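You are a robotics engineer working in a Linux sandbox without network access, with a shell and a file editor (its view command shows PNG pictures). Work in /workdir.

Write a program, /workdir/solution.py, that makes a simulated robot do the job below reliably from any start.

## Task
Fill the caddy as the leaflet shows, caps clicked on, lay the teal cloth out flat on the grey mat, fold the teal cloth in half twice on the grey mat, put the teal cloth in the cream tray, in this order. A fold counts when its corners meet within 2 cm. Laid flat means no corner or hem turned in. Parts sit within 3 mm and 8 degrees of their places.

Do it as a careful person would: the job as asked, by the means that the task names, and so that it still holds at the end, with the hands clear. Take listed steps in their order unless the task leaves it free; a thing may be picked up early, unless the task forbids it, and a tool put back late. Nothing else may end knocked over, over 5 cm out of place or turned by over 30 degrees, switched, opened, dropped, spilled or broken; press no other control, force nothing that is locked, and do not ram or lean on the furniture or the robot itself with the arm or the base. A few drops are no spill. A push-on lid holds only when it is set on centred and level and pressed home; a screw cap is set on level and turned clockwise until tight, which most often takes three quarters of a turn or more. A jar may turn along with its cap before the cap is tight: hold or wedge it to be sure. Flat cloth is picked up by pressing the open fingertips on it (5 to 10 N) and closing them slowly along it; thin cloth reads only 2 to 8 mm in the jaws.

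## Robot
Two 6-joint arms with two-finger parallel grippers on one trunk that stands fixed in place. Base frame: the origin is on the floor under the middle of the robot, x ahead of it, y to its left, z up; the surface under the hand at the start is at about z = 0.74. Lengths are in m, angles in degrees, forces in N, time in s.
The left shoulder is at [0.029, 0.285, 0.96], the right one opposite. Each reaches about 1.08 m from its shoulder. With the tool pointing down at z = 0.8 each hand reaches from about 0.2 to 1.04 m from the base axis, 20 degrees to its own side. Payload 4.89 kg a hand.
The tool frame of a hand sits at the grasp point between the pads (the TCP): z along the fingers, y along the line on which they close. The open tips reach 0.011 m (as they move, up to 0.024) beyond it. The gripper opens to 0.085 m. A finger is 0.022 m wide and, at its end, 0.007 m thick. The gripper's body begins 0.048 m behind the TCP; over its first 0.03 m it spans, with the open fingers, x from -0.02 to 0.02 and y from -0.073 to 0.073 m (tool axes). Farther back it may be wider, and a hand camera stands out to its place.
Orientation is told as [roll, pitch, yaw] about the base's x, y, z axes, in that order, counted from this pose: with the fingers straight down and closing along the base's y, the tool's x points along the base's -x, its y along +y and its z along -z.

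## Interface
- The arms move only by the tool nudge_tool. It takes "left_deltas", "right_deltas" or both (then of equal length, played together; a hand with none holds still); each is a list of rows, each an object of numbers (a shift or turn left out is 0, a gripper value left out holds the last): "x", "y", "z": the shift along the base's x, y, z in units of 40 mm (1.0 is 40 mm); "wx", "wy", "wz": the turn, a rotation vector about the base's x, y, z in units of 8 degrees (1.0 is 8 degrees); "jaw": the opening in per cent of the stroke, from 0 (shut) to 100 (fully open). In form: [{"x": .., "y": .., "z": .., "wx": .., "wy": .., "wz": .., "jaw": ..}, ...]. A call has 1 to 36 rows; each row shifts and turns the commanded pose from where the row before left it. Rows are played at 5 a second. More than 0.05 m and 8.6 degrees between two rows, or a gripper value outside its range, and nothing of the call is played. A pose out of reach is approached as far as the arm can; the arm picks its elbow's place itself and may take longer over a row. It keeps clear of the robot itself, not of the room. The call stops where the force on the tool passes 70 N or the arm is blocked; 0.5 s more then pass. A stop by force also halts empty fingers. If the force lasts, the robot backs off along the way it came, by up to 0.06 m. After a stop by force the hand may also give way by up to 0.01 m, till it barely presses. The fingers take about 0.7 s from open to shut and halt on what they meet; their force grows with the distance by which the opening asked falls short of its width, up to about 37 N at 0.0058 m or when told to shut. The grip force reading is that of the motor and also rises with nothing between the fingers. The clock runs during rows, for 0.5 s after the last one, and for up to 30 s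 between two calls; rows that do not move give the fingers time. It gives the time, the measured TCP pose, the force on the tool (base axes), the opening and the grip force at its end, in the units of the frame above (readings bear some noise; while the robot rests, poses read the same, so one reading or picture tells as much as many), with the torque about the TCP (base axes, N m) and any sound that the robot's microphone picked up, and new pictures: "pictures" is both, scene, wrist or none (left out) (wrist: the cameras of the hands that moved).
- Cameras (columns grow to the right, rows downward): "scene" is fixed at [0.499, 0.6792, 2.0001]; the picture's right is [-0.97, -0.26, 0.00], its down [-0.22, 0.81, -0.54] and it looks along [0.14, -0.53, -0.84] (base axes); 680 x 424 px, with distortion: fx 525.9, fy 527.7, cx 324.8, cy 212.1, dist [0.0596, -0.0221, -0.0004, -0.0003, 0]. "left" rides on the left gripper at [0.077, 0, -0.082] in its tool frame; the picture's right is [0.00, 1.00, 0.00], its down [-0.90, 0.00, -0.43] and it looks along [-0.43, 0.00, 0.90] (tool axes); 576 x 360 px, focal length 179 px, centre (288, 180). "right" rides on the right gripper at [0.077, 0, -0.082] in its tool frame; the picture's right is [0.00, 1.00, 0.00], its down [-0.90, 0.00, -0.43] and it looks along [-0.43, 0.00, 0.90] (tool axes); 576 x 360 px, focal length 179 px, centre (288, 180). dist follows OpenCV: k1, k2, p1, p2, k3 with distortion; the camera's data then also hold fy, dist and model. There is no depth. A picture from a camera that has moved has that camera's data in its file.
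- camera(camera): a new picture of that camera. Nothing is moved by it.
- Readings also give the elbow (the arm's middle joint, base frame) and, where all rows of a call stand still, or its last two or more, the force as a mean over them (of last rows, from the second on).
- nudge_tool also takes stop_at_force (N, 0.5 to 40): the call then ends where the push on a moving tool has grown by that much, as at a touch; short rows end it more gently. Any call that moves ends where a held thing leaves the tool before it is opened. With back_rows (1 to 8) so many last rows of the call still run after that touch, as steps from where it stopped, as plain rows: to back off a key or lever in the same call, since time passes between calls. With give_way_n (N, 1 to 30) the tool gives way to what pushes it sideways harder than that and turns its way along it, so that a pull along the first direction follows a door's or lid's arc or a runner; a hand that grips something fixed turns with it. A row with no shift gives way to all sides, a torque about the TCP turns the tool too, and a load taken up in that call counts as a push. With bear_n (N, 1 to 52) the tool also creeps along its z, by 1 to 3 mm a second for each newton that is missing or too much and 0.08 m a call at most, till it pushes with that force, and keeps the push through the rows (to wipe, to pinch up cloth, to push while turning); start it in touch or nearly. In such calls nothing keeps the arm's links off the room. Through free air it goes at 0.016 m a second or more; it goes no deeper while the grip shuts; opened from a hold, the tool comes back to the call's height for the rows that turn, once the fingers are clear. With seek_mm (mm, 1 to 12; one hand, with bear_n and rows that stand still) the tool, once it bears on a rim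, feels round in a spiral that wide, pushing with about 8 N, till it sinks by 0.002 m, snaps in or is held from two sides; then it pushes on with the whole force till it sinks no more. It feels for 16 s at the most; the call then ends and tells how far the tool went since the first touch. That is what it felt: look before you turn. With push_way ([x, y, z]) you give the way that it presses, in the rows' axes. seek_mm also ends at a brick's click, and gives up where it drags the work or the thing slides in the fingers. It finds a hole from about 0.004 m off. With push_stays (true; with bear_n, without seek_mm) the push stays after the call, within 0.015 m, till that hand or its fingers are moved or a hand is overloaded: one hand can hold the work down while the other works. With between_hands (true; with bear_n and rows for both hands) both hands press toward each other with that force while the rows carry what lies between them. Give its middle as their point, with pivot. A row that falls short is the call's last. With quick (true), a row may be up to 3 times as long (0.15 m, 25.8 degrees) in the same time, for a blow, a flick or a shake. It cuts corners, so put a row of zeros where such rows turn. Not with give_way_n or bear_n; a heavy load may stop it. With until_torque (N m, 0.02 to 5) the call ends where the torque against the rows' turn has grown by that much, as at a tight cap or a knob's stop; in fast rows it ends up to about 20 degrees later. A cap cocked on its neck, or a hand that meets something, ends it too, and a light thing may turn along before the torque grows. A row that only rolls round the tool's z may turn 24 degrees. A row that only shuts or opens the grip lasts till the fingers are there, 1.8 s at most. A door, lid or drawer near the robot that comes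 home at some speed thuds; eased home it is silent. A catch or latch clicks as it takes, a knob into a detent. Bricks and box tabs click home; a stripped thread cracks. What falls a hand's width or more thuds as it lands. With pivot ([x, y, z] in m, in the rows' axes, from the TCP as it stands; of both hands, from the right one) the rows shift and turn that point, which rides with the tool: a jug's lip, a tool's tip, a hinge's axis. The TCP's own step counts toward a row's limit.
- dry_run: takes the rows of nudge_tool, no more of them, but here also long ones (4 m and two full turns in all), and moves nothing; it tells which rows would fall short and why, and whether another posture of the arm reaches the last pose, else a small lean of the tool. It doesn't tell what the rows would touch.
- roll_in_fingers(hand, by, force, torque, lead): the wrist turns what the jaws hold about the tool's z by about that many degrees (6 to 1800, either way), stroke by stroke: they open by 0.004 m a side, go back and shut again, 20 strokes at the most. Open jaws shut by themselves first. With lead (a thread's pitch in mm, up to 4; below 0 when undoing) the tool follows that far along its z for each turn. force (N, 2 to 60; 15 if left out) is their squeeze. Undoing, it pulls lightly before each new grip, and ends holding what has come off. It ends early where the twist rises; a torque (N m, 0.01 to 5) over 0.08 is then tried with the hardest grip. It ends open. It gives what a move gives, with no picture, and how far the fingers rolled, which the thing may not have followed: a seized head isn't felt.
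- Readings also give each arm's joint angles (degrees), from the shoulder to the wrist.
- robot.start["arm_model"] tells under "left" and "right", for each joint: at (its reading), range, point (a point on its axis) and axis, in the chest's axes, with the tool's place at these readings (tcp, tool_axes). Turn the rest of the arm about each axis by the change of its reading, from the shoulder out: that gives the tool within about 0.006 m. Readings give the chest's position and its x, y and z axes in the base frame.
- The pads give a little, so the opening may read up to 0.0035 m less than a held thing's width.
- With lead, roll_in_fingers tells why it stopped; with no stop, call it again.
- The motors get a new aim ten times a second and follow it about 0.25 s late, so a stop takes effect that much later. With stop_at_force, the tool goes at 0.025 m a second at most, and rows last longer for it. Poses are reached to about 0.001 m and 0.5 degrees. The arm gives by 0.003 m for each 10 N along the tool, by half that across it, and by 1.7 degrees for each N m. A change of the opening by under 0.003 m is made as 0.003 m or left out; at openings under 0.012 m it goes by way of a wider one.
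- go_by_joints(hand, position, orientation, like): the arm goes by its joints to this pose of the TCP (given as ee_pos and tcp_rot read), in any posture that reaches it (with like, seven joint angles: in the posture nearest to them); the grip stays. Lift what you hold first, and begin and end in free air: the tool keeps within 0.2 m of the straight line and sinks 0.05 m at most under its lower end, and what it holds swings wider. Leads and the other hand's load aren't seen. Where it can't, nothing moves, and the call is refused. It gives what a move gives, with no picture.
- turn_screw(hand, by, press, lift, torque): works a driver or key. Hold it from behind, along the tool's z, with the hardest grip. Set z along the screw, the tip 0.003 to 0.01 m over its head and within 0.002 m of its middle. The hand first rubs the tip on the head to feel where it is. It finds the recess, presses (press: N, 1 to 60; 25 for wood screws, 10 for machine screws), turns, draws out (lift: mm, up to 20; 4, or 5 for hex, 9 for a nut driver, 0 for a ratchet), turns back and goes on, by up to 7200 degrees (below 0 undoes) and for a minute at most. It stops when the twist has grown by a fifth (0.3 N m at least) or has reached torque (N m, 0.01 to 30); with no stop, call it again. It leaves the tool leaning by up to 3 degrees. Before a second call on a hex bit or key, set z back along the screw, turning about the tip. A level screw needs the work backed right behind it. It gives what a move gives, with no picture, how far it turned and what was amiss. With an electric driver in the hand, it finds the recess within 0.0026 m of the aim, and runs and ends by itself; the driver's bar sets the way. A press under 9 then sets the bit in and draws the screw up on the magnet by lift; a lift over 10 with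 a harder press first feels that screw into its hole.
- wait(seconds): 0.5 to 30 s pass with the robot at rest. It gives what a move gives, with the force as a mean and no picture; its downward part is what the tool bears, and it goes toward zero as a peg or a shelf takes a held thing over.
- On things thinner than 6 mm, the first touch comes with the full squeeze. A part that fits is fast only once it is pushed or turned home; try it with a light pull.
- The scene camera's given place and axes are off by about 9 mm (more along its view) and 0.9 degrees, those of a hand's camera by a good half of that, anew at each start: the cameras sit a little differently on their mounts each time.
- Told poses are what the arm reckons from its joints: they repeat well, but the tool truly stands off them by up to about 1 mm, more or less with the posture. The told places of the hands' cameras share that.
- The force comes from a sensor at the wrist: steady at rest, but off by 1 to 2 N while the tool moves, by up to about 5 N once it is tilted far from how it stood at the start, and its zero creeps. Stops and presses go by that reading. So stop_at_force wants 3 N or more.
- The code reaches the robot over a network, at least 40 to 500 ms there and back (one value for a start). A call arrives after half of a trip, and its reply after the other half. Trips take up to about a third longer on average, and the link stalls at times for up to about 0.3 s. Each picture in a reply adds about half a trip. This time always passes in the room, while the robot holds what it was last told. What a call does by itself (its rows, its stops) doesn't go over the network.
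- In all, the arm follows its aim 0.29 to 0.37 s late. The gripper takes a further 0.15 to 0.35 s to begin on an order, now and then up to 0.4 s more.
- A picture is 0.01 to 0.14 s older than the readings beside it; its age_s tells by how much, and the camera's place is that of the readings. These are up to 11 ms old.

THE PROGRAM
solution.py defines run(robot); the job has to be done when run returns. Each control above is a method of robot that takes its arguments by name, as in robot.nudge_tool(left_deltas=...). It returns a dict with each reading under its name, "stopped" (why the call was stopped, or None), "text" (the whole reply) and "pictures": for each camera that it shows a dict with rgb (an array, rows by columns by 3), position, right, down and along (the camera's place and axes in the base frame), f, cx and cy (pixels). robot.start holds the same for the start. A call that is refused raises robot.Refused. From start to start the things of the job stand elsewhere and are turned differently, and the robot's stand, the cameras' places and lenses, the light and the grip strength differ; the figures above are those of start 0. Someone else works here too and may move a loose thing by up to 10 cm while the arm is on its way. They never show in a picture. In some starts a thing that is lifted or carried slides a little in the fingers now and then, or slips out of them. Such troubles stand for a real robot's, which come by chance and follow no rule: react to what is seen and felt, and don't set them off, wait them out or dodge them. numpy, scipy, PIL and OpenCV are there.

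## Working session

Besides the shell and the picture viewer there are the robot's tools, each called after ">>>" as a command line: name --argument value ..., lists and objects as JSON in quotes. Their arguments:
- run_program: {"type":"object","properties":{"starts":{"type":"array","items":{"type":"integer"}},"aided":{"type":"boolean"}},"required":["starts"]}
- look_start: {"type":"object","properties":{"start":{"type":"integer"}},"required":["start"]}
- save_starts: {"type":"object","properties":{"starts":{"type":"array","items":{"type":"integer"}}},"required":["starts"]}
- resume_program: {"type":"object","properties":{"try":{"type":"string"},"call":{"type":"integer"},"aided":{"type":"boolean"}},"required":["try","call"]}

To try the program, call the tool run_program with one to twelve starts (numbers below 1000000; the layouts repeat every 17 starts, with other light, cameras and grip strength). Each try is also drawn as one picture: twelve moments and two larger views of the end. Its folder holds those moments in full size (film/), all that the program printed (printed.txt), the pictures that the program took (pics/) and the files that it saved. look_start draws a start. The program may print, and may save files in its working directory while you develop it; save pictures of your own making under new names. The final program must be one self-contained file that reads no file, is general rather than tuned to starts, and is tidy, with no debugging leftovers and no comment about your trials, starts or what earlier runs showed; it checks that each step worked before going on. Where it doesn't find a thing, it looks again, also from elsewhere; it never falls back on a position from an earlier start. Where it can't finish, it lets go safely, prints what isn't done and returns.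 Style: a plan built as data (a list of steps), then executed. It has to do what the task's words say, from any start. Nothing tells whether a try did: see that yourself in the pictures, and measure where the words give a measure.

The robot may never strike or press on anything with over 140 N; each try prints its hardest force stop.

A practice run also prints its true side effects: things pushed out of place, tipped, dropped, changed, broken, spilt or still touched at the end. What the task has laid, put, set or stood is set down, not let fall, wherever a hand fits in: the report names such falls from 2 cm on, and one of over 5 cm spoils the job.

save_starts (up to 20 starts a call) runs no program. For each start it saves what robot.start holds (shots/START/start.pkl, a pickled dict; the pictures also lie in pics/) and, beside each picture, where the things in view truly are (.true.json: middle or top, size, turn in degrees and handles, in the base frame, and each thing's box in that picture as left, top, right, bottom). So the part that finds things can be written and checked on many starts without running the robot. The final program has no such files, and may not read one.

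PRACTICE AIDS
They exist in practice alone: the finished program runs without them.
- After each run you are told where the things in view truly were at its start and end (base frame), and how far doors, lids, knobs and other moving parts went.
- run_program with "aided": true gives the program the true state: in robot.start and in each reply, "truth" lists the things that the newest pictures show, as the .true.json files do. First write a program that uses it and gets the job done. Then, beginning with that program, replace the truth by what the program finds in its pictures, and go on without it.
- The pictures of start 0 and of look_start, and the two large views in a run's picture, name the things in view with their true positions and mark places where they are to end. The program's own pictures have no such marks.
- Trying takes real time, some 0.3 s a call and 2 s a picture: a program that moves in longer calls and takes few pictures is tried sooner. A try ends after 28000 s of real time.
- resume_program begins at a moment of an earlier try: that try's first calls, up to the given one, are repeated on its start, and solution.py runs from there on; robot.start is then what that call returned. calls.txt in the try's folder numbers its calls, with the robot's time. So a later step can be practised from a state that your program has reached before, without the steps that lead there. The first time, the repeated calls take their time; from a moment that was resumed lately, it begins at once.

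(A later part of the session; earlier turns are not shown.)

```bash
cd /workdir && cat dev/k_tray.py dev/x_j1.py dev/x_all.py dev/x_g2.py
```

```text
# ---------------------------------------------------------------- putting the cloth in the tray

TRAY_SIDE, TRAY_RIM_Z = 0.21, TABLE_Z + 0.022
TOW_LENGTH = 0.09
BEARER = "left"


def see_tray(views, grid):
    image = overhead(views, grid, "cream", (TABLE_Z + TRAY_RIM_Z) / 2)
    centre, yaw, contrast = square_search(grid, image, TRAY_SIDE, 0.015)
    see_tray.contrast = contrast  #DEV
    return Square(centre, yaw) if contrast > 0.4 else None


def find_tray(place):
    views = []
    for ahead, left, z in ((0.06, 0.3, 0.98), (0.02, 0.45, 1.0), (-0.1, 0.36, 1.05), (0.0, 0.1, 1.05)):
        views.append(place.look_from(BEARER, place.hover(BEARER, place.spot(ahead, left), z)))
        tray = see_tray(views, place.grid(0.003))
        if tray and len(views) > 1:
            note('tray', tray, see_tray.contrast, SPY.truth.get('cream tray'))  #DEV
            return tray
    raise Failed("the cream tray is not to be seen")


def towing(start, first, end, last):
    """Points along a smooth way that sets out and ends facing so, and how a cloth that is drawn along it by its edge
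    faces at each."""
    t = np.linspace(0, 1, 200)[:, None]
    line = ((1 - t) ** 3 * start + 3 * (1 - t) ** 2 * t * (start + 0.1 * heading(first))
            + 3 * (1 - t) * t ** 2 * (end - 0.33 * heading(last)) + t ** 3 * end)
    tail, angles = start - TOW_LENGTH * heading(first), [first]
    for xy in line:
        angles.append(angles[-1] + wrap(bearing(xy - tail) - angles[-1]))
        tail = xy - TOW_LENGTH * heading(angles[-1])
    return list(zip(line, angles[1:]))[4::5]


def put_in_tray(place):
    """Takes the folded cloth by its last fold and draws it over the tray's rim, so that it never hangs open."""
    rig, tray = place.rig, find_tray(place)

    def inside(left):
        return tray.centre + frame(tray.yaw) @ [-0.005, left]

    axes = rig.leaning(BEARER, [at(inside(left) - [0.012, 0], MAT_Z + 0.08) for left in (-0.2, 0.05)], down(tray.yaw), True)

    def tool(angle):
        return turn(at(heading(angle + 90), 0) * 2) @ turn((angle - 90 - tray.yaw) * UP) @ axes

    for more in (0.0, 0.004, 0.008):
        outline, quad = folded_twice(place)
        out = heading(quad.yaw)
        place.fly(**{OTHER[BEARER]: aside(place, OTHER[BEARER])})
        if scoop(place, BEARER, outline.edge(quad.centre, out), out, tool(quad.yaw), 0.036 + more):
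            break
    else:
        raise Lost("the folded cloth can't be taken")
    handpics(place, 'pin'); errors(quad.yaw)  #DEV
    stations = []
    for xy, angle in towing(tips_of(rig, BEARER)[:2], quad.yaw, inside(0.055), tray.yaw + 90):
        left = (xy - tray.centre) @ heading(tray.yaw + 90)
        height = np.interp(left, [-0.2, -0.14, -0.06, 0.05], [0.035, 0.06, 0.05, 0.014])
        stations.append({BEARER: tips_over(place, BEARER, xy, height, tool(angle))})
    for first in range(0, len(stations), 10):
        sweep(place, stations[first:first + 10], still=1)
        rig.look('scene'); errors(bearing(rig.position(BEARER)[:2] - truth()[:, :2].mean(0))); note('TOW')  #DEV
    release(place, BEARER, gap=0.04)
    place.tray, place.tool = tray, tool(tray.yaw + 90)  #DEV

    outline = look_at_cloth(place, BEARER, tray.centre - [0.06, 0], 0.97)
    quad = Quad(outline, tray.yaw)
    note('intray', quad.sides, round(quad.ragged, 4), np.abs((outline.points - tray.centre) @ frame(tray.yaw)).max(0))  #DEV
    show('tray', outline); errors(tray.yaw + 90); scenepic(place, 'end', xy=tray.centre)  #DEV
    if np.abs((outline.points - tray.centre) @ frame(tray.yaw)).max() > TRAY_SIDE / 2 + 0.01:
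        raise Lost("the cloth doesn't lie within the tray")
    if np.abs(quad.sides - CLOTH_SIDE / 2).max() > 0.03:
        raise Lost("the cloth has come unfolded")


def scoop2(place,hand,edge,out,level,v):
    rig=place.rig; travel=v.get('tr',36)/1000; gap=travel+.004; force=v.get('f',8)
    def tool(opening):
        tilt=v['tilt'] if 'tilt' in v else np.degrees(np.arcsin(v.get('drop',3)/1000/(opening+.007)))
        return turn(at(across(out),0)*tilt)@level
    def pose(opening,height):
        axes=tool(opening); closing=axes[:,1]*np.sign(axes[:2,1]@out)
        pad=at(edge+(opening-travel-v.get('back',0)/1000*(1-opening/gap))*out,MAT_Z+height+0.007*abs(axes[2,1])+0.011*abs(axes[2,0]))
        return Pose(pad-closing*opening/2-tip_reach(opening)*axes[:,2],axes)
    place.fly(LOW_TRAVEL_Z,**{hand:pose(gap,.035)._replace(gap=gap)})
    rig.shift(0.015,2,**{hand:pose(gap,.006)})
    rig.play({hand:[{}]*5},bear_n=force,push_way=DOWNWARD)
    height,path=rig.position(hand)[2]-pose(gap,0.0).position[2],[]
    for opening in np.arange(gap-0.004,0.0155,-0.004):
        path+=[pose(opening+0.002,height),Pose(None,None,opening)]
    rig.go(hand,*path,pose(0.012,height),bear_n=force,push_way=DOWNWARD)
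    h2=rig.position(hand)[2]-pose(rig.gap(hand),0.0).position[2]
    crop(place,hand,'sc',f'{1000*height:.1f} {1000*h2:.1f}')
    ok=bool(lift_grip(place,[hand])); crop(place,hand,'sc',f'{1000*rig.gap(hand):.1f}')
    print('h %.1f %.1f gap %.1f'%(1000*height,1000*h2,1000*rig.gap(hand)))
    return ok
def say(place,tag,angle,order,look=True):
    if look: place.rig.look('scene')
    c=truth()[order]; loc=(c[:,:2]-c[:,:2].mean(0))@frame(angle)
    s=f'{tag:5}'+' | '.join(f'{1000*a:3.0f} {1000*b:3.0f} {1000*(z-MAT_Z):2.0f}' for (a,b),z in zip(loc,c[:,2]))+f' s{1000*max(dist(a,b) for a in c for b in c):.0f}'
    note('LAY',s); print(s)
def trial(place,v):
    rig=place.rig; rig.look('scene'); t=SPY.truth['cream tray_top']; tray=Square(np.array(t['top'][:2]),wrap(t['turn'] if 'turn' in t else t['yaw'],90))
    inside=lambda left: tray.centre+frame(tray.yaw)@[-0.005,left]
    axes=rig.leaning(BEARER,[at(inside(left)-[0.012,0],MAT_Z+0.08) for left in (-0.2,0.05)],down(tray.yaw),True)
    level=lambda angle: turn((angle-90-tray.yaw)*UP)@axes
    tool=lambda angle: turn(at(heading(angle+90),0)*v.get('tt',2))@level(angle)
    outline=look_at_cloth(place,BEARER,np.array(SPY.truth['teal cloth']['centre'][:2])); quad=Quad(outline,place.mat.yaw); out=heading(quad.yaw)
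    order=np.argsort(truth()[:,2]); say(place,'mat',quad.yaw,order,False)
    if not scoop2(place,BEARER,outline.edge(quad.point(0,v.get('v',0)*SIDE[opener(place)]),out),out,level(quad.yaw),v): return
    say(place,'pin',quad.yaw,order,False)
    stations=[]; way=towing(tips_of(rig,BEARER)[:2],quad.yaw,inside(0.055),tray.yaw+90)
    for xy,angle in way:
        left=(xy-tray.centre)@heading(tray.yaw+90)
        height=np.interp(left,[-0.2,-0.14,-0.06,0.05],v.get('hs',[0.035,0.06,0.05,0.014]))
        stations.append({BEARER:tips_over(place,BEARER,xy,height,tool(angle))})
    for first in range(0,len(stations),10):
        sweep(place,stations[first:first+10],still=1)
        if first==0: say(place,'tow',way[9][1],order)
        if v.get('short'): return
    release(place,BEARER,gap=0.04)
    o=look_at_cloth(place,BEARER,tray.centre-[0.06,0],0.97); show('tray',o); say(place,'tray',Quad(o,tray.yaw+90).yaw,order,False)
def run(robot):
    global CLOTHLOG
    CLOTHLOG=False
    v=variant(); place=resume(robot,'055_start%d'%v['s']); fake_caddy(place)
    trial(place,v)
def run(robot):
    global CLOTHLOG; CLOTHLOG=False
    place=Workplace(robot); rig=place.rig
    get_bearings(place)
    try:
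        measure_caddy(place)
        for f,t in [(set_in_socket,t) for t in BOTTLES.values()]+[(put_cap_on,c) for c in CAPS]+[(set_in_socket,t) for t in TOOLS]:
            try: f(place,t)
            except Failed as e: note('FAILED',e); print(e)
        check_caddy(place)
    except Exception: note('CRASH',_tb.format_exc()); print('caddy crash')
    note('DONE caddy',rig.reply['time'])
    limit(place,rig.reply['time']+800)
    for again in range(2):
        try:
            for step in (lay_flat,fold_once,fold_again,put_in_tray):
                step(place); note('DONE',step.__name__,rig.reply['time'])
            break
        except Lost as e: note('END',repr(e)); print(e); let_cloth_go(place)
        except (TimeUp,Failed) as e: note('END',repr(e)); print(repr(e)); break
def packet_closeups(place,name='cu'):
    c=truth()[:,:2].mean(0); h=opener(place); place.fly(**{OTHER[h]:aside(place,OTHER[h])})
    closeup(place,h,c,name,0,.80,back=.03)
    place.fly(**{h:aside(place,h)})
def run(robot):
    global CLOTHLOG
    CLOTHLOG=False
    place=Workplace(robot); rig=place.rig
    get_bearings(place); fake_caddy(place); limit(place,680)
    try:
        lay_flat(place); note('DONE lay_flat',rig.reply['time']); del place.fly
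        for step in (fold_once,fold_again,packet_closeups,put_in_tray):
            step(place); note('DONE',step.__name__,rig.reply['time'])
    except (TimeUp,Lost) as e: note('END',repr(e))
```

```bash
cd /workdir && cat dev/g_cloth.py dev/h_handle.py
```

```text
# ---------------------------------------------------------------- seeing the cloth

CLOTH_SIDE = 0.295
CLOTH_Z = MAT_Z + 0.001
Tip = namedtuple("Tip", "xy inward angle hems")


class Outline:
    """The cloth's silhouette on the table, as a closed line of evenly spaced points."""
    STEP = 0.002

    def __init__(self, grid, mask):
        self.grid, self.mask = grid, mask
        self.area = mask.sum() * grid.cell ** 2
        self.centre = grid.xy[mask].mean(0)
        line = max(cv2.findContours(mask.astype(np.uint8), cv2.RETR_EXTERNAL, cv2.CHAIN_APPROX_NONE)[0], key=len)
        line = ndimage.gaussian_filter1d(grid.low + line[:, 0, ::-1] * grid.cell, 1.0, axis=0, mode="wrap")
        if cv2.contourArea(line.astype(np.float32), oriented=True) < 0:
            line = line[::-1]
        way = np.r_[0, np.cumsum(np.linalg.norm(np.diff(line, axis=0), axis=1))]
        self.points = np.column_stack([np.interp(np.arange(0, way[-1], self.STEP), way, line[:, k]) for k in (0, 1)])

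    def along(self, index, length):
        return self.points[(index + int(round(length / self.STEP))) % len(self.points)]

    def tip(self, index, length=0.03):
        xy = self.points[index]
        hems = [unit(self.along(index, s * length) - self.along(index, s * 0.004)) for s in (1, -1)]
        angle = (bearing(hems[1]) - bearing(hems[0])) % 360
        return Tip(xy, heading(bearing(hems[0]) + angle / 2), angle, hems)

    def end(self, way, slack=0.02):
        """The sharpest point among those that lie farthest this way."""
        reach = self.points @ way
        near = np.flatnonzero(reach > reach.max() - slack)
        return self.tip(min(near, key=lambda k: self.tip(k, 0.016).angle - 1500 * reach[k]))

    def corners(self):
        """The points at which the outline turns by about a right angle."""
        angles = np.array([self.tip(k, 0.024).angle for k in range(len(self.points))])
        sharpest = angles == ndimage.minimum_filter1d(angles, 25, mode="wrap")
        return [self.tip(k, 0.05) for k in np.flatnonzero(sharpest & (angles < 125))]

    def depth(self, xy):
        """How far these points lie inside the outline; below zero, outside."""
        xy = np.atleast_2d(xy)
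        away = np.linalg.norm(xy[:, None] - self.points, axis=-1).min(1)
        return np.where(self.grid.read(self.mask, xy) > 0.5, away, -away)

    def edge(self, start, way):
        """Where a ray from inside leaves the cloth."""
        ray = start + np.arange(0, 0.3, 0.0002)[:, None] * way
        return ray[np.argmax(self.grid.read(self.mask, ray) < 0.5)]

    def yaw(self, about=0.0):
        return about + wrap(cv2.minAreaRect((self.points * 1000).astype(np.float32))[2] - about, 90)


class Quad:
    """Four straight hems fitted to an outline. Its own axes u (ahead) and v (left) run from -1 to 1."""
    SIGNS = ((1, 1), (-1, 1), (-1, -1), (1, -1))

    def __init__(self, outline, about=0.0):
        axes = frame(outline.yaw(about))
        ends = [np.argmax(outline.points @ (axes @ signs)) for signs in self.SIGNS]
        lines = []
        for first, last in zip(ends, np.roll(ends, -1)):
            hem = np.roll(outline.points, -first, 0)[:max((last - first) % len(outline.points), 8)]
            hem = hem[len(hem) // 8:len(hem) - len(hem) // 8]
            line = cv2.fitLine((hem * 1000).astype(np.float32), cv2.DIST_HUBER, 1.5, 0.01, 0.01).ravel().astype(float)
            lines.append((across(line[:2]), across(line[:2]) @ line[2:] / 1000))
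        self.corners = np.array([np.linalg.lstsq([a[0], b[0]], [a[1], b[1]], rcond=None)[0]
                                 for a, b in zip(lines[-1:] + lines, lines)])
        self.centre = self.corners.mean(0)
        self.length = (dist(self.point(1, 1), self.point(-1, 1)) + dist(self.point(1, -1), self.point(-1, -1))) / 2
        self.width = (dist(self.point(1, 1), self.point(1, -1)) + dist(self.point(-1, 1), self.point(-1, -1))) / 2
        self.sides = np.linalg.norm(self.corners - np.roll(self.corners, -1, 0), axis=1)
        self.yaw = bearing(self.point(1, 0) - self.point(-1, 0))
        self.skew = abs(wrap(bearing(self.point(0, 1) - self.point(0, -1)) - self.yaw - 90))
        border = np.vstack([np.linspace(a, b, 40)[7:-7] for a, b in zip(self.corners, np.roll(self.corners, -1, 0))])
        self.ragged = np.abs(outline.depth(border)).max()
        self.lacks = -outline.depth(self.corners)

    def point(self, u, v):
        return sum((1 + u * su) * (1 + v * sv) / 4 * corner for (su, sv), corner in zip(self.SIGNS, self.corners))


def see_cloth(views, grid):
    """The outline of the largest teal patch, or None."""
    mask = (overhead(views, grid, "teal", CLOTH_Z, 12) > 0.5).astype(np.uint8)
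    mask = cv2.morphologyEx(cv2.morphologyEx(mask, cv2.MORPH_OPEN, disc(1.5)), cv2.MORPH_CLOSE, disc(0.003 / grid.cell))
    labels, _ = ndimage.label(mask)
    mask = labels == 1 + np.argmax(np.bincount(labels.ravel(), minlength=2)[1:])
    if mask.sum() * grid.cell ** 2 < 0.001:
        return None
    hidden = ~np.any([view.sees(grid.pixels(view, CLOTH_Z)) for view in views], 0)
    hull = cv2.fillConvexPoly(np.zeros(mask.shape, np.uint8), cv2.convexHull(cv2.findNonZero(mask.astype(np.uint8))), 1)
    outline = Outline(grid, ndimage.binary_fill_holes(mask | (hull & cv2.dilate(hidden.astype(np.uint8), disc(3)) > 0)))
    outline.views = views  #DEV
    return outline


def around(xy, reach=0.3):
    return Grid(xy - reach, xy + reach, 0.001)


def show(name, outline, marks=(), middle=None, reach=0.23):  #DEV
    middle = outline.centre if middle is None else middle  #DEV
    grid = Grid(middle - reach, middle + reach, reach / 200)  #DEV
    total, count = 0, 0  #DEV
    for view in outline.views:  #DEV
        pixels = grid.pixels(view, CLOTH_Z); w = view.sees(pixels)[..., None] + 1e-6 * view.sample(pixels, np.ones_like(view.clear))[..., None]; w = w / np.linalg.norm(lifted(grid.xy, CLOTH_Z) - view.origin, axis=-1)[..., None] ** 12  #DEV
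        total, count = total + view.sample(pixels) * w, count + w  #DEV
    image = np.clip(total / (count + 1e-9), 0, 255).astype(np.uint8)[:400, :400][::-1, ::-1, ::-1].copy()  #DEV
    dot = lambda xy: tuple(399 - int(v) for v in np.round(grid.index(xy))[::-1])  #DEV
    for p in outline.points[::3]: cv2.circle(image, dot(p), 0, (0, 255, 255))  #DEV
    for p in marks: cv2.circle(image, dot(p), 3, (0, 0, 255), -1)  #DEV
    t = getattr(globals().get('SPY'), 'truth', {}).get('teal cloth')  #DEV
    for k, p in enumerate(t['own_corners'] if t else []):  #DEV
        cv2.circle(image, dot(p[:2]), 4, (255, 0, 255), 1); cv2.putText(image, str(k), dot(np.array(p[:2]) + [0, .008]), 0, .4, (255, 0, 255))  #DEV
    if t:  #DEV
        c = np.array(t['own_corners']); d = [int(1000 * dist(c[i], c[j])) for i, j in ((0, 1), (1, 2), (2, 3), (3, 0), (0, 2), (1, 3))]  #DEV
        cv2.putText(image, f"{t['lies_open']} {d}", (2, 394), 0, .5, (255, 255, 0), 1)  #DEV
        note('TRUE', name, round(outline.area, 4), t['lies_open'], d, np.round((c[:, 2] - MAT_Z) * 1000).astype(int), t['top_z'])  #DEV
    keep(name, image)  #DEV


# ---------------------------------------------------------------- handling the cloth

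PINCH_FORCE = 8
EMPTY_GAP = 0.0007
LOW_TRAVEL_Z = 0.86


class Lost(Exception):
    """The cloth isn't in the fingers, or doesn't lie as it should."""


def closing_along(way, about=0.0):
    """The yaw nearest to the given one at which the fingers close along this direction."""
    return about + wrap(bearing(way) - 90 - about, 180)


def tips_over(place, hand, xy, height, axes, gap=0.0):
    """The pose with the lowest edge of the finger tips so high over this point of the mat."""
    def tcp(tool):
        return at(xy, MAT_Z + height) - tip_reach(gap) * tool[:, 2] + 0.011 * abs(tool[2, 0]) * UP

    leant = axes
    for _ in range(2):
        leant = place.rig.leaning(hand, [tcp(leant), tcp(leant) + 0.03 * UP], axes, level=height < 0.05)
    return Pose(tcp(leant), leant)


def tips_of(rig, hand):
    """Where the finger tips are; their height counts from the mat."""
    return rig.position(hand) + tip_reach(rig.gap(hand)) * rig.axes(hand)[:, 2] - MAT_Z * UP


def clear_of_caddy(place, xy, yaw):
    """Whether a hand that is turned so can pinch there without touching what stands in the caddy."""
    return all(clearance(xy, yaw, behind, size, spot, radius) > 0.006 for underside, behind, size in hand_boxes(0.0, 0.03, 0)
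               for spot, radius, top in obstacles(place, None) if top > underside)


def rise(place, hands, height, step=0.02, still=0):
    rig = place.rig
    rig.shift(step, still, **{hand: Pose(rig.position(hand) + height * UP) for hand in hands})


def press_on(place, grips, gap, force, clear=0.006, **options):
    """Sets the open finger tips of one or both hands on the cloth. A grip is a point and the tool's axes."""
    rig = place.rig
    low = {hand: tips_over(place, hand, xy, clear, axes, gap) for hand, (xy, axes) in grips.items()}
    place.fly(LOW_TRAVEL_Z, **{hand: Pose(pose.position + 0.03 * UP, pose.axes, gap) for hand, pose in low.items()})
    if any(dist(rig.position(hand), pose.position) > 0.04 for hand, pose in low.items()):
        raise Lost("the hand doesn't get to the cloth")
    rig.shift(0.015, 1, **low)
    rig.play({hand: [{}] * 5 for hand in grips}, bear_n=force, push_way=DOWNWARD, **options)


def lift_grip(place, hands):
    """Shuts the fingers and lifts them off the mat. Gives the hands that hold cloth."""
    rig = place.rig
    rig.set_gap(**{hand: 0.0 for hand in hands})
    rig.shift(0.008, 2, **{hand: Pose(rig.position(hand) + 0.016 * UP, gap=0.0) for hand in hands})
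    note('gaps', {h: (rig.gap(h), rig.reply[h + '_grasp_force']) for h in hands})  #DEV
    return [hand for hand in hands if rig.gap(hand) > EMPTY_GAP]


def pinch(place, grips, gap, clear=0.006, force=PINCH_FORCE):
    """Gathers the cloth under the finger tips and lifts it a little. Gives the hands that hold it."""
    rig = place.rig
    press_on(place, grips, gap, force, clear)
    for _ in range(4):
        now = max(0.013, *map(rig.gap, grips))
        rows = [{"jaw": float(100 * g / STROKE)} for g in np.linspace(now, 0.013, 2 + int(max(now - 0.02, 0) / 0.006))[1:]]
        if rig.play({hand: rows for hand in grips}, bear_n=force, push_way=DOWNWARD):
            break
    return lift_grip(place, grips)


def scoop(place, hand, edge, out, axes, travel):
    """Takes all layers at a point of the cloth's edge: the outer finger slides in along the mat and pushes them up
    against the inner one. Hand and jaws take short turns, so that this one doesn't shift the top layer."""
    rig, gap = place.rig, travel + 0.004
    closing = axes[:, 1] * np.sign(axes[:2, 1] @ out)

    def tcp(opening, height):
        pad = at(edge + (opening - travel) * out, MAT_Z + height + 0.007 * abs(axes[2, 1]) + 0.011 * abs(axes[2, 0]))
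        return pad - closing * opening / 2 - tip_reach(opening) * axes[:, 2]

    place.fly(LOW_TRAVEL_Z, **{hand: Pose(tcp(gap, 0.035), axes, gap)})
    rig.shift(0.015, 2, **{hand: Pose(tcp(gap, 0.006), axes)})
    if dist(rig.position(hand), tcp(gap, 0.006)) > 0.006:
        raise Lost("the hand doesn't get to the cloth")
    rig.play({hand: [{}] * 5}, bear_n=PINCH_FORCE, push_way=DOWNWARD)
    height, path = rig.position(hand)[2] - tcp(gap, 0.0)[2], []
    for opening in np.arange(gap - 0.004, 0.0155, -0.004):
        path += [Pose(tcp(opening + 0.002, height)), Pose(None, None, opening)]
    rig.go(hand, *path, Pose(tcp(0.012, height)), bear_n=PINCH_FORCE, push_way=DOWNWARD)
    return bool(lift_grip(place, [hand]))


def carry(place, *stations, step=ROW_SHIFT, still=0):
    """Takes hands that hold the cloth through stations, each a pose per hand, and makes sure that they still do."""
    rig = place.rig
    for poses in stations:
        rig.shift(step, still, **poses)
        if any(rig.gap(hand) < EMPTY_GAP for hand in poses):
            raise Lost("the cloth slipped from the fingers")
        if any(dist(rig.position(hand), pose.position) > 0.02 for hand, pose in poses.items()):
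            raise Lost("the hand is held up")


def sweep(place, stations, step=ROW_SHIFT, still=0):
    """Like carry, but without a halt at the stations."""
    rig = place.rig
    if not rig.move(step, still, **{hand: [poses[hand] for poses in stations] for hand in stations[0]}):
        carry(place, stations[-1], step=step, still=still)
    if any(rig.gap(hand) < EMPTY_GAP for hand in stations[0]):
        raise Lost("the cloth slipped from the fingers")


def release(place, *hands, gap=0.035):
    rig = place.rig
    rig.set_gap(**{hand: gap for hand in hands})
    rig.shift(0.02, **{hand: Pose(rig.position(hand) - 0.05 * rig.axes(hand)[:, 2]) for hand in hands})


def abreast(place, middle, angle, width, height, axes):
    """Both hands side by side, facing this way, with their finger tips so far apart."""
    return {hand: tips_over(place, hand, middle + SIDE[hand] * width / 2 * heading(angle + 90), height, axes[hand])
            for hand in HANDS}


def aside(place, hand):
    return place.hover(hand, place.spot(-0.12, 0.33 * SIDE[hand]), 0.95)


def look_at_cloth(place, hand, xy, z=0.93):
    outline = see_cloth([place.look_from(hand, place.hover(hand, xy + [0.04, 0.0], z), z)], around(xy))
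    if outline is None:
        raise Lost("the cloth isn't where it was laid")
    return outline


def overview(place):
    """The cloth's outline, seen by both hands from over the mat, or else from over the rest of the table."""
    rig, views = place.rig, []
    for ahead, out, z in ((-0.06, 0.11, 1.0), (0.04, 0.3, 1.05), (-0.12, 0.42, 1.05)):
        place.fly(still=2, **{hand: place.hover(hand, place.spot(ahead, out * SIDE[hand]), z) for hand in HANDS})
        views += [rig.look(hand) for hand in HANDS]
        outline = see_cloth(views, place.grid(0.003))
        if outline:
            return see_cloth(views, around(outline.centre))
    raise Failed("the teal cloth is not to be seen on the table")


def on_mat(place, points, margin=0.0):
    return bool(np.all(np.abs((points - place.mat.centre) @ frame(place.mat.yaw)) < MAT_SIDE / 2 + margin))
```

```bash
cd /workdir && cat dev/i_spread.py
```

```text
# ---------------------------------------------------------------- spreading the cloth

LANE = -0.09
FLAT_AHEAD = -0.02
ALONG_HEM, OFF_HEM = 0.042, 0.022
DIAGONAL = CLOTH_SIDE * 2 ** 0.5


def take_tip(place, hand, tip, along, yaw=0.0, clear=0.008):
    """Pinches the cloth a little way in from a point of its outline: at a corner, on the hem that runs most this way."""
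    hem, other_hem = sorted(tip.hems, key=lambda h: -h @ along)
    for more, force in ((0.0, 8), (0.008, 10), (0.014, 12)):
        if 70 < tip.angle < 125:
            xy, way = tip.xy + (ALONG_HEM + more / 2) * hem + OFF_HEM * other_hem, hem
        else:
            xy, way = tip.xy + (0.045 + more / 2) * tip.inward, tip.inward
        usual = closing_along(way, yaw - 20 * SIDE[hand])
        turned = next((y for y in (usual, wrap(usual + 180), 0.0) if clear_of_caddy(place, xy, y)), -90.0)
        if pinch(place, {hand: (xy, down(turned))}, 0.048 + more, clear, force):
            return
    raise Lost("the cloth can't be pinched up")


def put_down(place, hand):
    rig = place.rig
    rig.shift(0.025, **{hand: tips_over(place, hand, tips_of(rig, hand), 0.012, down(rig.yaw(hand)))})
    release(place, hand)


def trail(place, hand):
    """Lets the cloth hang from the hand and drags it down along the mat: its lowest corner comes to lie last."""
    rig, side, other = place.rig, SIDE[hand], OTHER[hand]
    axes = down(rig.yaw(hand))

    def over(left, height):
        return {hand: tips_over(place, hand, place.spot(LANE, 0.03 + left * side), height, axes)}

    place.fly(**{other: aside(place, other)})
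    here = tips_of(rig, hand)
    carry(place, {hand: tips_over(place, hand, here, max(here[2], 0.2), axes)}, over(-0.1, 0.42), still=2)
    carry(place, over(-0.14, 0.37), over(0.17, 0.08), over(0.22, 0.07), step=0.03)
    return look_at_cloth(place, other, place.spot(LANE, -0.06 * side), 0.91)


def take_diagonal(place, hand, doubtful=False):
    """From one hold anywhere, goes from corner to corner till the hands hold two opposite ones. Gives their distance.

    A doubtful first hold is given up in any case."""
    rig = place.rig
    for count in range(8):
        outline, other = trail(place, hand), OTHER[hand]
        tip = outline.end(-SIDE[hand] * heading(place.mat.yaw + 90))
        length = dist(at(tip.xy, 0), tips_of(rig, hand))
        note('trail', round(length, 3), round(tip.angle), held(place))  #DEV
        show('trail', outline, [tip.xy], place.spot(LANE, 0.03))  #DEV
        if doubtful or length < 0.275:
            put_down(place, hand)
            place.fly(**{hand: aside(place, hand)})
        take_tip(place, other, tip, (-1) ** count * heading(place.mat.yaw))
        if not doubtful and length >= 0.275:
            width = stretch(place, {each: down(rig.yaw(each)) for each in HANDS}, 0.25, DIAGONAL - 0.045)
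            if width > 0.28:
                return width
            release(place, hand, gap=0.06)
        hand, doubtful = other, False
    raise Lost("the cloth doesn't hang out to its length")


def stretch(place, axes, height, most):
    """Lifts the cloth with both hands and draws them apart till it is taut. Gives the width at which it just is."""
    rig, middle = place.rig, place.spot(-0.03, 0.0)
    left, right = (tips_of(rig, hand)[:2] for hand in HANDS)
    width = max(0.17, min(dist(left, right), most) - 0.03)
    askew, stations = wrap(bearing(left - right) - 90 - place.mat.yaw), []
    for share in np.linspace(0, 1, 2 + int(abs(askew) / 25)):
        angle = (1 - share) * askew
        tools = {hand: turn(share * rig.twist(rig.axes(hand), axes[hand])) @ rig.axes(hand) for hand in HANDS}
        stations.append(abreast(place, (1 - share) * (left + right) / 2 + share * middle, place.mat.yaw + angle,
                                np.interp(abs(angle), [30, 60], [width, max(width, dist(left, right))]),
                                np.interp(share, [0, 1], [0.14 - 0.06 * (abs(askew) > 45), height]), tools))
    carry(place, *stations, step=0.03, still=2)

    def pull():
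        return (rig.force("right") - rig.force("left"))[:2] @ heading(place.mat.yaw + 90) / 2

    slack = pull()
    while width < most:
        width += 0.012
        carry(place, abreast(place, middle, place.mat.yaw, width, height, axes), still=3)
        if pull() - slack > 0.9:
            break
    note('stretch', round(width, 3), round(pull() - slack, 1), round(slack, 1), held(place))  #DEV
    return width - 0.008 - 0.004 * (pull() - slack)


def drag_down(place, axes, width, way):
    """Lays what hangs from both hands by drawing it toward the robot as they sink; way lists (ahead, height)."""
    carry(place, *(abreast(place, place.spot(ahead, 0.0), place.mat.yaw, width, height, axes) for ahead, height in way),
          step=0.025)


def take_neighbours(place, width):
    """From two opposite corners, lays a triangle and moves the right hand to its point."""
    rig = place.rig
    axes = {hand: down(rig.yaw(hand)) for hand in HANDS}
    drag_down(place, axes, width, ((0.09, 0.24), (0.09, 0.21), (-0.1, 0.05), (-0.15, 0.014)))
    release(place, "right")
    outline = look_at_cloth(place, "right", place.spot(-0.03, -0.03))
    tip = outline.end(heading(place.mat.yaw))
    show('triangle', outline, [tip.xy], place.spot(-.02, 0))  #DEV
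    take_tip(place, "right", tip, -heading(place.mat.yaw + 90), yaw=65)


def whole_hems(place, outline, flaw):
    """Pairs of grips near two corners that a whole hem joins, for both hands to reach; the best first.

    Corners that are held come to lie best, so a hem that ends at the flaw, if one is given, goes before the others."""
    corners, found = [tip for tip in outline.corners() if 65 < tip.angle < 115], []
    for left in corners:
        for right in corners:
            way, length = unit(left.xy - right.xy), dist(left.xy, right.xy)
            askew = abs(wrap(bearing(way) - place.mat.yaw - 90))
            if not (CLOTH_SIDE - 0.03 < length < CLOTH_SIDE + 0.015 and askew < 100):
                continue
            grips, bent = {}, np.abs(outline.depth(np.linspace(left.xy, right.xy, 30))).max()
            for hand, tip in zip(HANDS, (left, right)):
                hem, other_hem = sorted(tip.hems, key=lambda h: -SIDE[hand] * h @ way)
                xy = tip.xy + ALONG_HEM * hem + OFF_HEM * other_hem
                yaw = closing_along(hem, np.clip(bearing(way) - 90 - 90 * SIDE[hand], -70, 70))
                behind_other_hand = other_hem @ heading(place.mat.yaw) > 0.7
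                grips[hand] = (xy, down(yaw, 20 * behind_other_hand * np.sign(other_hem @ heading(yaw)) * heading(yaw)))
                tool = tips_over(place, hand, xy, 0.0, grips[hand][1]).axes
                if not (tool[2, 2] < -0.85 and abs(tool[2, 1]) < 0.05 and place.table.covers(tip.xy, -0.005)
                        and clear_of_caddy(place, xy, yaw)):
                    bent = np.inf
            if bent < 0.025:
                flaws = abs(left.angle - 90) + abs(right.angle - 90) + 1000 * (bent + abs(length - CLOTH_SIDE))
                turned_over = (outline.centre - left.xy) @ across(way) > 0
                leaves_flaw = flaw is not None and min(dist(flaw, left.xy), dist(flaw, right.xy)) > 0.06
                found.append((flaws + askew / 9 + 25 * turned_over + 50 * leaves_flaw, grips))
    return [grips for _, grips in sorted(found, key=lambda f: f[0])]


def pinch_both(place, grips, gap):
    """Pinches with both hands; one that gets nothing tries again farther in, wider and harder."""
    inward, empty = unit(grips["right"][0] - grips["left"][0]), HANDS
    for count in range(3):
        tries = {hand: (grips[hand][0] + 0.003 * count * SIDE[hand] * inward, grips[hand][1]) for hand in empty}
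        holding = pinch(place, tries, gap + 0.006 * count, force=PINCH_FORCE + 2 * count)
        empty = [hand for hand in empty if hand not in holding]
        if not empty:
            return
    raise Lost("the cloth can't be pinched up")


def far_hem_grips(place, outline):
    """Places inside the hem that lies farthest ahead, to draw the cloth by, and the length of that hem."""
    left, right = (outline.end(heading(place.mat.yaw + 45 * SIDE[hand]), 0.008).xy for hand in HANDS)
    way, length = unit(left - right), dist(left, right)
    middle = outline.edge((left + right) / 2 + 0.05 * across(way), -across(way)) + 0.04 * across(way)
    middle = max((middle, (left + right) / 2 + 0.04 * across(way)), key=lambda xy: xy @ across(way))
    half = max(length / 2 - 0.05, 0.088)
    return {hand: (middle + SIDE[hand] * half * way, down(closing_along(way))) for hand in HANDS}, length


def draw_onto_mat(place, grips, hem_length):
    """With both hands pressing on the cloth, slides it square onto the mat and draws its far hem straight."""
    rig = place.rig
    slack = CLOTH_SIDE - hem_length
    width = dist(grips["left"][0], grips["right"][0]) + (slack if 0 < slack < 0.04 else 0.0)
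    goal = {hand: tips_over(place, hand, place.spot(FLAT_AHEAD + CLOTH_SIDE / 2 - 0.04, SIDE[hand] * width / 2), 0.0,
                            down(place.mat.yaw), rig.gap(hand)) for hand in HANDS}
    for _ in range(3):
        if rig.move(0.01, 1, dict(bear_n=9, push_way=DOWNWARD), **goal) or not rig.felt_leave():
            break
    rise(place, HANDS, 0.04)


def lay_over_edge(place):
    """Lays the cloth down with its held hem just beyond the table's edge, where that falls straight by its own weight,
    and slides it back onto the mat. False if too little of it lay on the table: the left hand then still holds it."""
    rig, edge = place.rig, place.table.low[0]
    askew = wrap(bearing(tips_of(rig, "left") - tips_of(rig, "right")) - place.mat.yaw - 90)
    axes = {hand: down(rig.yaw(hand) - askew) for hand in HANDS}
    width = stretch(place, axes, 0.31, CLOTH_SIDE - 0.03)
    drag_down(place, axes, width, ((edge + 0.29, 0.3), (edge + 0.29, 0.26), (edge + 0.07, 0.045), (edge - 0.03, 0.012)))
    rig.set_gap(right=0.04)
    rise(place, ["right"], 0.06)
    outline = look_at_cloth(place, "right", place.spot(edge + 0.09, -0.05), 0.95)
    grips, hem_length = far_hem_grips(place, outline)
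    depth = min((xy - place.spot(edge, 0.0)) @ heading(place.mat.yaw) for xy, _ in grips.values())
    note('edge', round(depth, 3), round(hem_length, 3))  #DEV
    show('edge', outline, [g[0] for g in grips.values()], place.spot(-.06, 0))  #DEV
    if depth < 0.1 or hem_length < 0.17 or outline.depth([xy for xy, _ in grips.values()]).min() < 0.005:
        carry(place, {"left": tips_over(place, "left", tips_of(rig, "left"), 0.06, axes["left"])})
        return False
    press_on(place, {"right": grips["right"]}, 0.07, 6, push_stays=True)
    rig.set_gap(left=0.04)
    rise(place, ["left"], 0.06)
    press_on(place, {"left": grips["left"]}, 0.07, 6)
    draw_onto_mat(place, grips, hem_length)
    return True


def tauten(place, quad):
    """Presses on two opposite corners and draws them apart by as much as they lack; then the other two."""
    rig = place.rig
    for ahead in (1, -1):
        ends = {hand: quad.point(ahead * SIDE[hand], SIDE[hand]) for hand in HANDS}
        way, slack = unit(ends["left"] - ends["right"]), DIAGONAL - dist(*ends.values())
        grips = {hand: (xy - SIDE[hand] * 0.06 * way, down(closing_along(across(way)))) for hand, xy in ends.items()}
        press_on(place, grips, 0.05, 8)
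        out = at(way * np.clip(slack / 2 + 0.003, 0.003, 0.02), 0.0)
        rig.move(0.003, 2, dict(bear_n=8, push_way=DOWNWARD),
                 **{hand: Pose(rig.position(hand) + SIDE[hand] * out) for hand in HANDS})
        rise(place, HANDS, 0.04)


def far_curls(place, quad):
    """How high the two far corners curl up, from how much farther they seem to reach in a flat view than in a steep one."""
    ahead, sights = heading(quad.yaw), {hand: [] for hand in HANDS}
    for behind, z, lean in ((0.02, 0.85, 0), (0.11, 0.79, 25)):
        place.fly(z, 2, **{hand: place.hover(hand, quad.point(1, 0.85 * SIDE[hand]) - behind * ahead, z, quad.yaw,
                                             lean=lean * ahead) for hand in HANDS})
        for hand in HANDS:
            view, corner = place.rig.look(hand), quad.point(1, SIDE[hand])
            grid, out = around(corner, 0.07), unit(corner - quad.centre)
            teal = view.sample(grid.pixels(view, CLOTH_Z), view.colour("teal")) > 0.5
            teal = cv2.morphologyEx(teal.astype(np.uint8), cv2.MORPH_OPEN, disc(1.5)) > 0
            tip = np.max((grid.xy[teal] - view.origin[:2]) @ out, initial=0.0)
            sights[hand].append((tip + view.origin[:2] @ out, tip / (view.origin[2] - CLOTH_Z)))
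        wide(place, 'curl')  #DEV
    rise(place, HANDS, 0.06, ROW_SHIFT)
    curls = {hand: (flat[0] - steep[0]) / max(flat[1] - steep[1], 0.5) for hand, (steep, flat) in sights.items()}
    for hand in HANDS: c = truth(); note('curl', hand, round(1000 * curls[hand], 1), round(1000 * (c[np.argmin(np.linalg.norm(c[:, :2] - quad.point(1, SIDE[hand]), axis=1)), 2] - MAT_Z)))  #DEV
    return curls


def lay_out(place, outline, flaw, setbacks):
    """Picks the cloth up as it lies and lays it out anew; after each setback in a row, by another hold."""
    hems = whole_hems(place, outline, flaw) if outline.area > 0.6 * CLOTH_SIDE ** 2 else []
    if setbacks < len(hems):
        grips = hems[setbacks]
        show('hem', outline, [g[0] for g in grips.values()], place.spot(-.02, 0)); note('hem', [bearing(g[1][:, 1]) - 90 for g in grips.values()])  #DEV
        pinch_both(place, grips, 0.048)
    else:
        hand = "left" if (outline.centre - place.mat.centre) @ heading(place.mat.yaw + 90) > -0.03 else "right"
        place.fly(**{OTHER[hand]: aside(place, OTHER[hand])})
        if outline.area < 0.5 * CLOTH_SIDE ** 2:
            outline = look_at_cloth(place, hand, outline.centre)
        tip = outline.end(heading(place.mat.yaw + (30 + 70 * ((setbacks - len(hems)) % 3)) * SIDE[hand]))
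        show('heap', outline, [tip.xy])  #DEV
        take_tip(place, hand, tip, -heading(place.mat.yaw), clear=0.012)
        take_neighbours(place, take_diagonal(place, hand))
    for _ in range(3):
        if lay_over_edge(place):
            return
        take_neighbours(place, take_diagonal(place, "left", doubtful=True))
    raise Lost("the cloth doesn't hang open")


def let_cloth_go(place):
    """Sets down on the mat whatever the hands still hold of the cloth."""
    rig = place.rig
    holding = [hand for hand in HANDS if EMPTY_GAP < rig.gap(hand) < 0.012]
    for hand in HANDS:
        if hand not in holding:
            place.fly(**{hand: aside(place, hand)})
    if holding:
        for height in (0.2, 0.02):
            rig.shift(0.03, **{hand: tips_over(place, hand, place.spot(-0.03, 0.18 * SIDE[hand] * (len(holding) - 1) / 2),
                                               height, down(rig.yaw(hand))) for hand in holding})
        release(place, *holding)


def lay_flat(place):
    """Lays the cloth out, and again from a better hold, till all its four hems show straight and at full length."""
    tautened, laid, setbacks = False, 0, 0
    for _ in range(24):
        outline = overview(place)
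        quad, share = Quad(outline, place.mat.yaw), outline.area / CLOTH_SIDE ** 2
        note('quad', quad.sides, round(quad.ragged, 4), quad.lacks, round(quad.skew, 1), round(quad.yaw), quad.centre - place.mat.centre)  #DEV
        show('laid', outline, quad.corners, place.spot(-.02, 0))  #DEV
        short, lenience = CLOTH_SIDE - quad.sides.min(), 0.001 * np.clip(laid - 1, 0, 4)
        flaw = quad.corners[np.argmin(np.linalg.norm(quad.corners - quad.centre, axis=1) - quad.lacks)]
        nearly = share > 0.97 and short < 0.016 and on_mat(place, outline.points, 0.02)
        if nearly and not tautened:
            curls = far_curls(place, quad)
            for hand in HANDS:
                if curls[hand] > 0.011 + 2 * lenience:
                    nearly, flaw = False, quad.point(1, SIDE[hand])
        uneven = max(short, quad.ragged + 0.001, quad.lacks.max() - 0.001)
        if nearly and uneven < (0.009 + lenience if tautened else 0.006) and on_mat(place, outline.points, 0.003):
            return
        try:
            tautened = nearly and not tautened
            if tautened:
                note('TAUTEN')  #DEV
                tauten(place, quad)
            else:
                lay_out(place, outline, flaw if share > 0.93 else None, setbacks + (laid % 3 == 0 < laid))
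                laid, setbacks = laid + 1, 0
        except Lost as trouble:
            note('LOST', trouble)  #DEV
            setbacks += 1
            let_cloth_go(place)
    raise Failed("the cloth doesn't come to lie flat")
```

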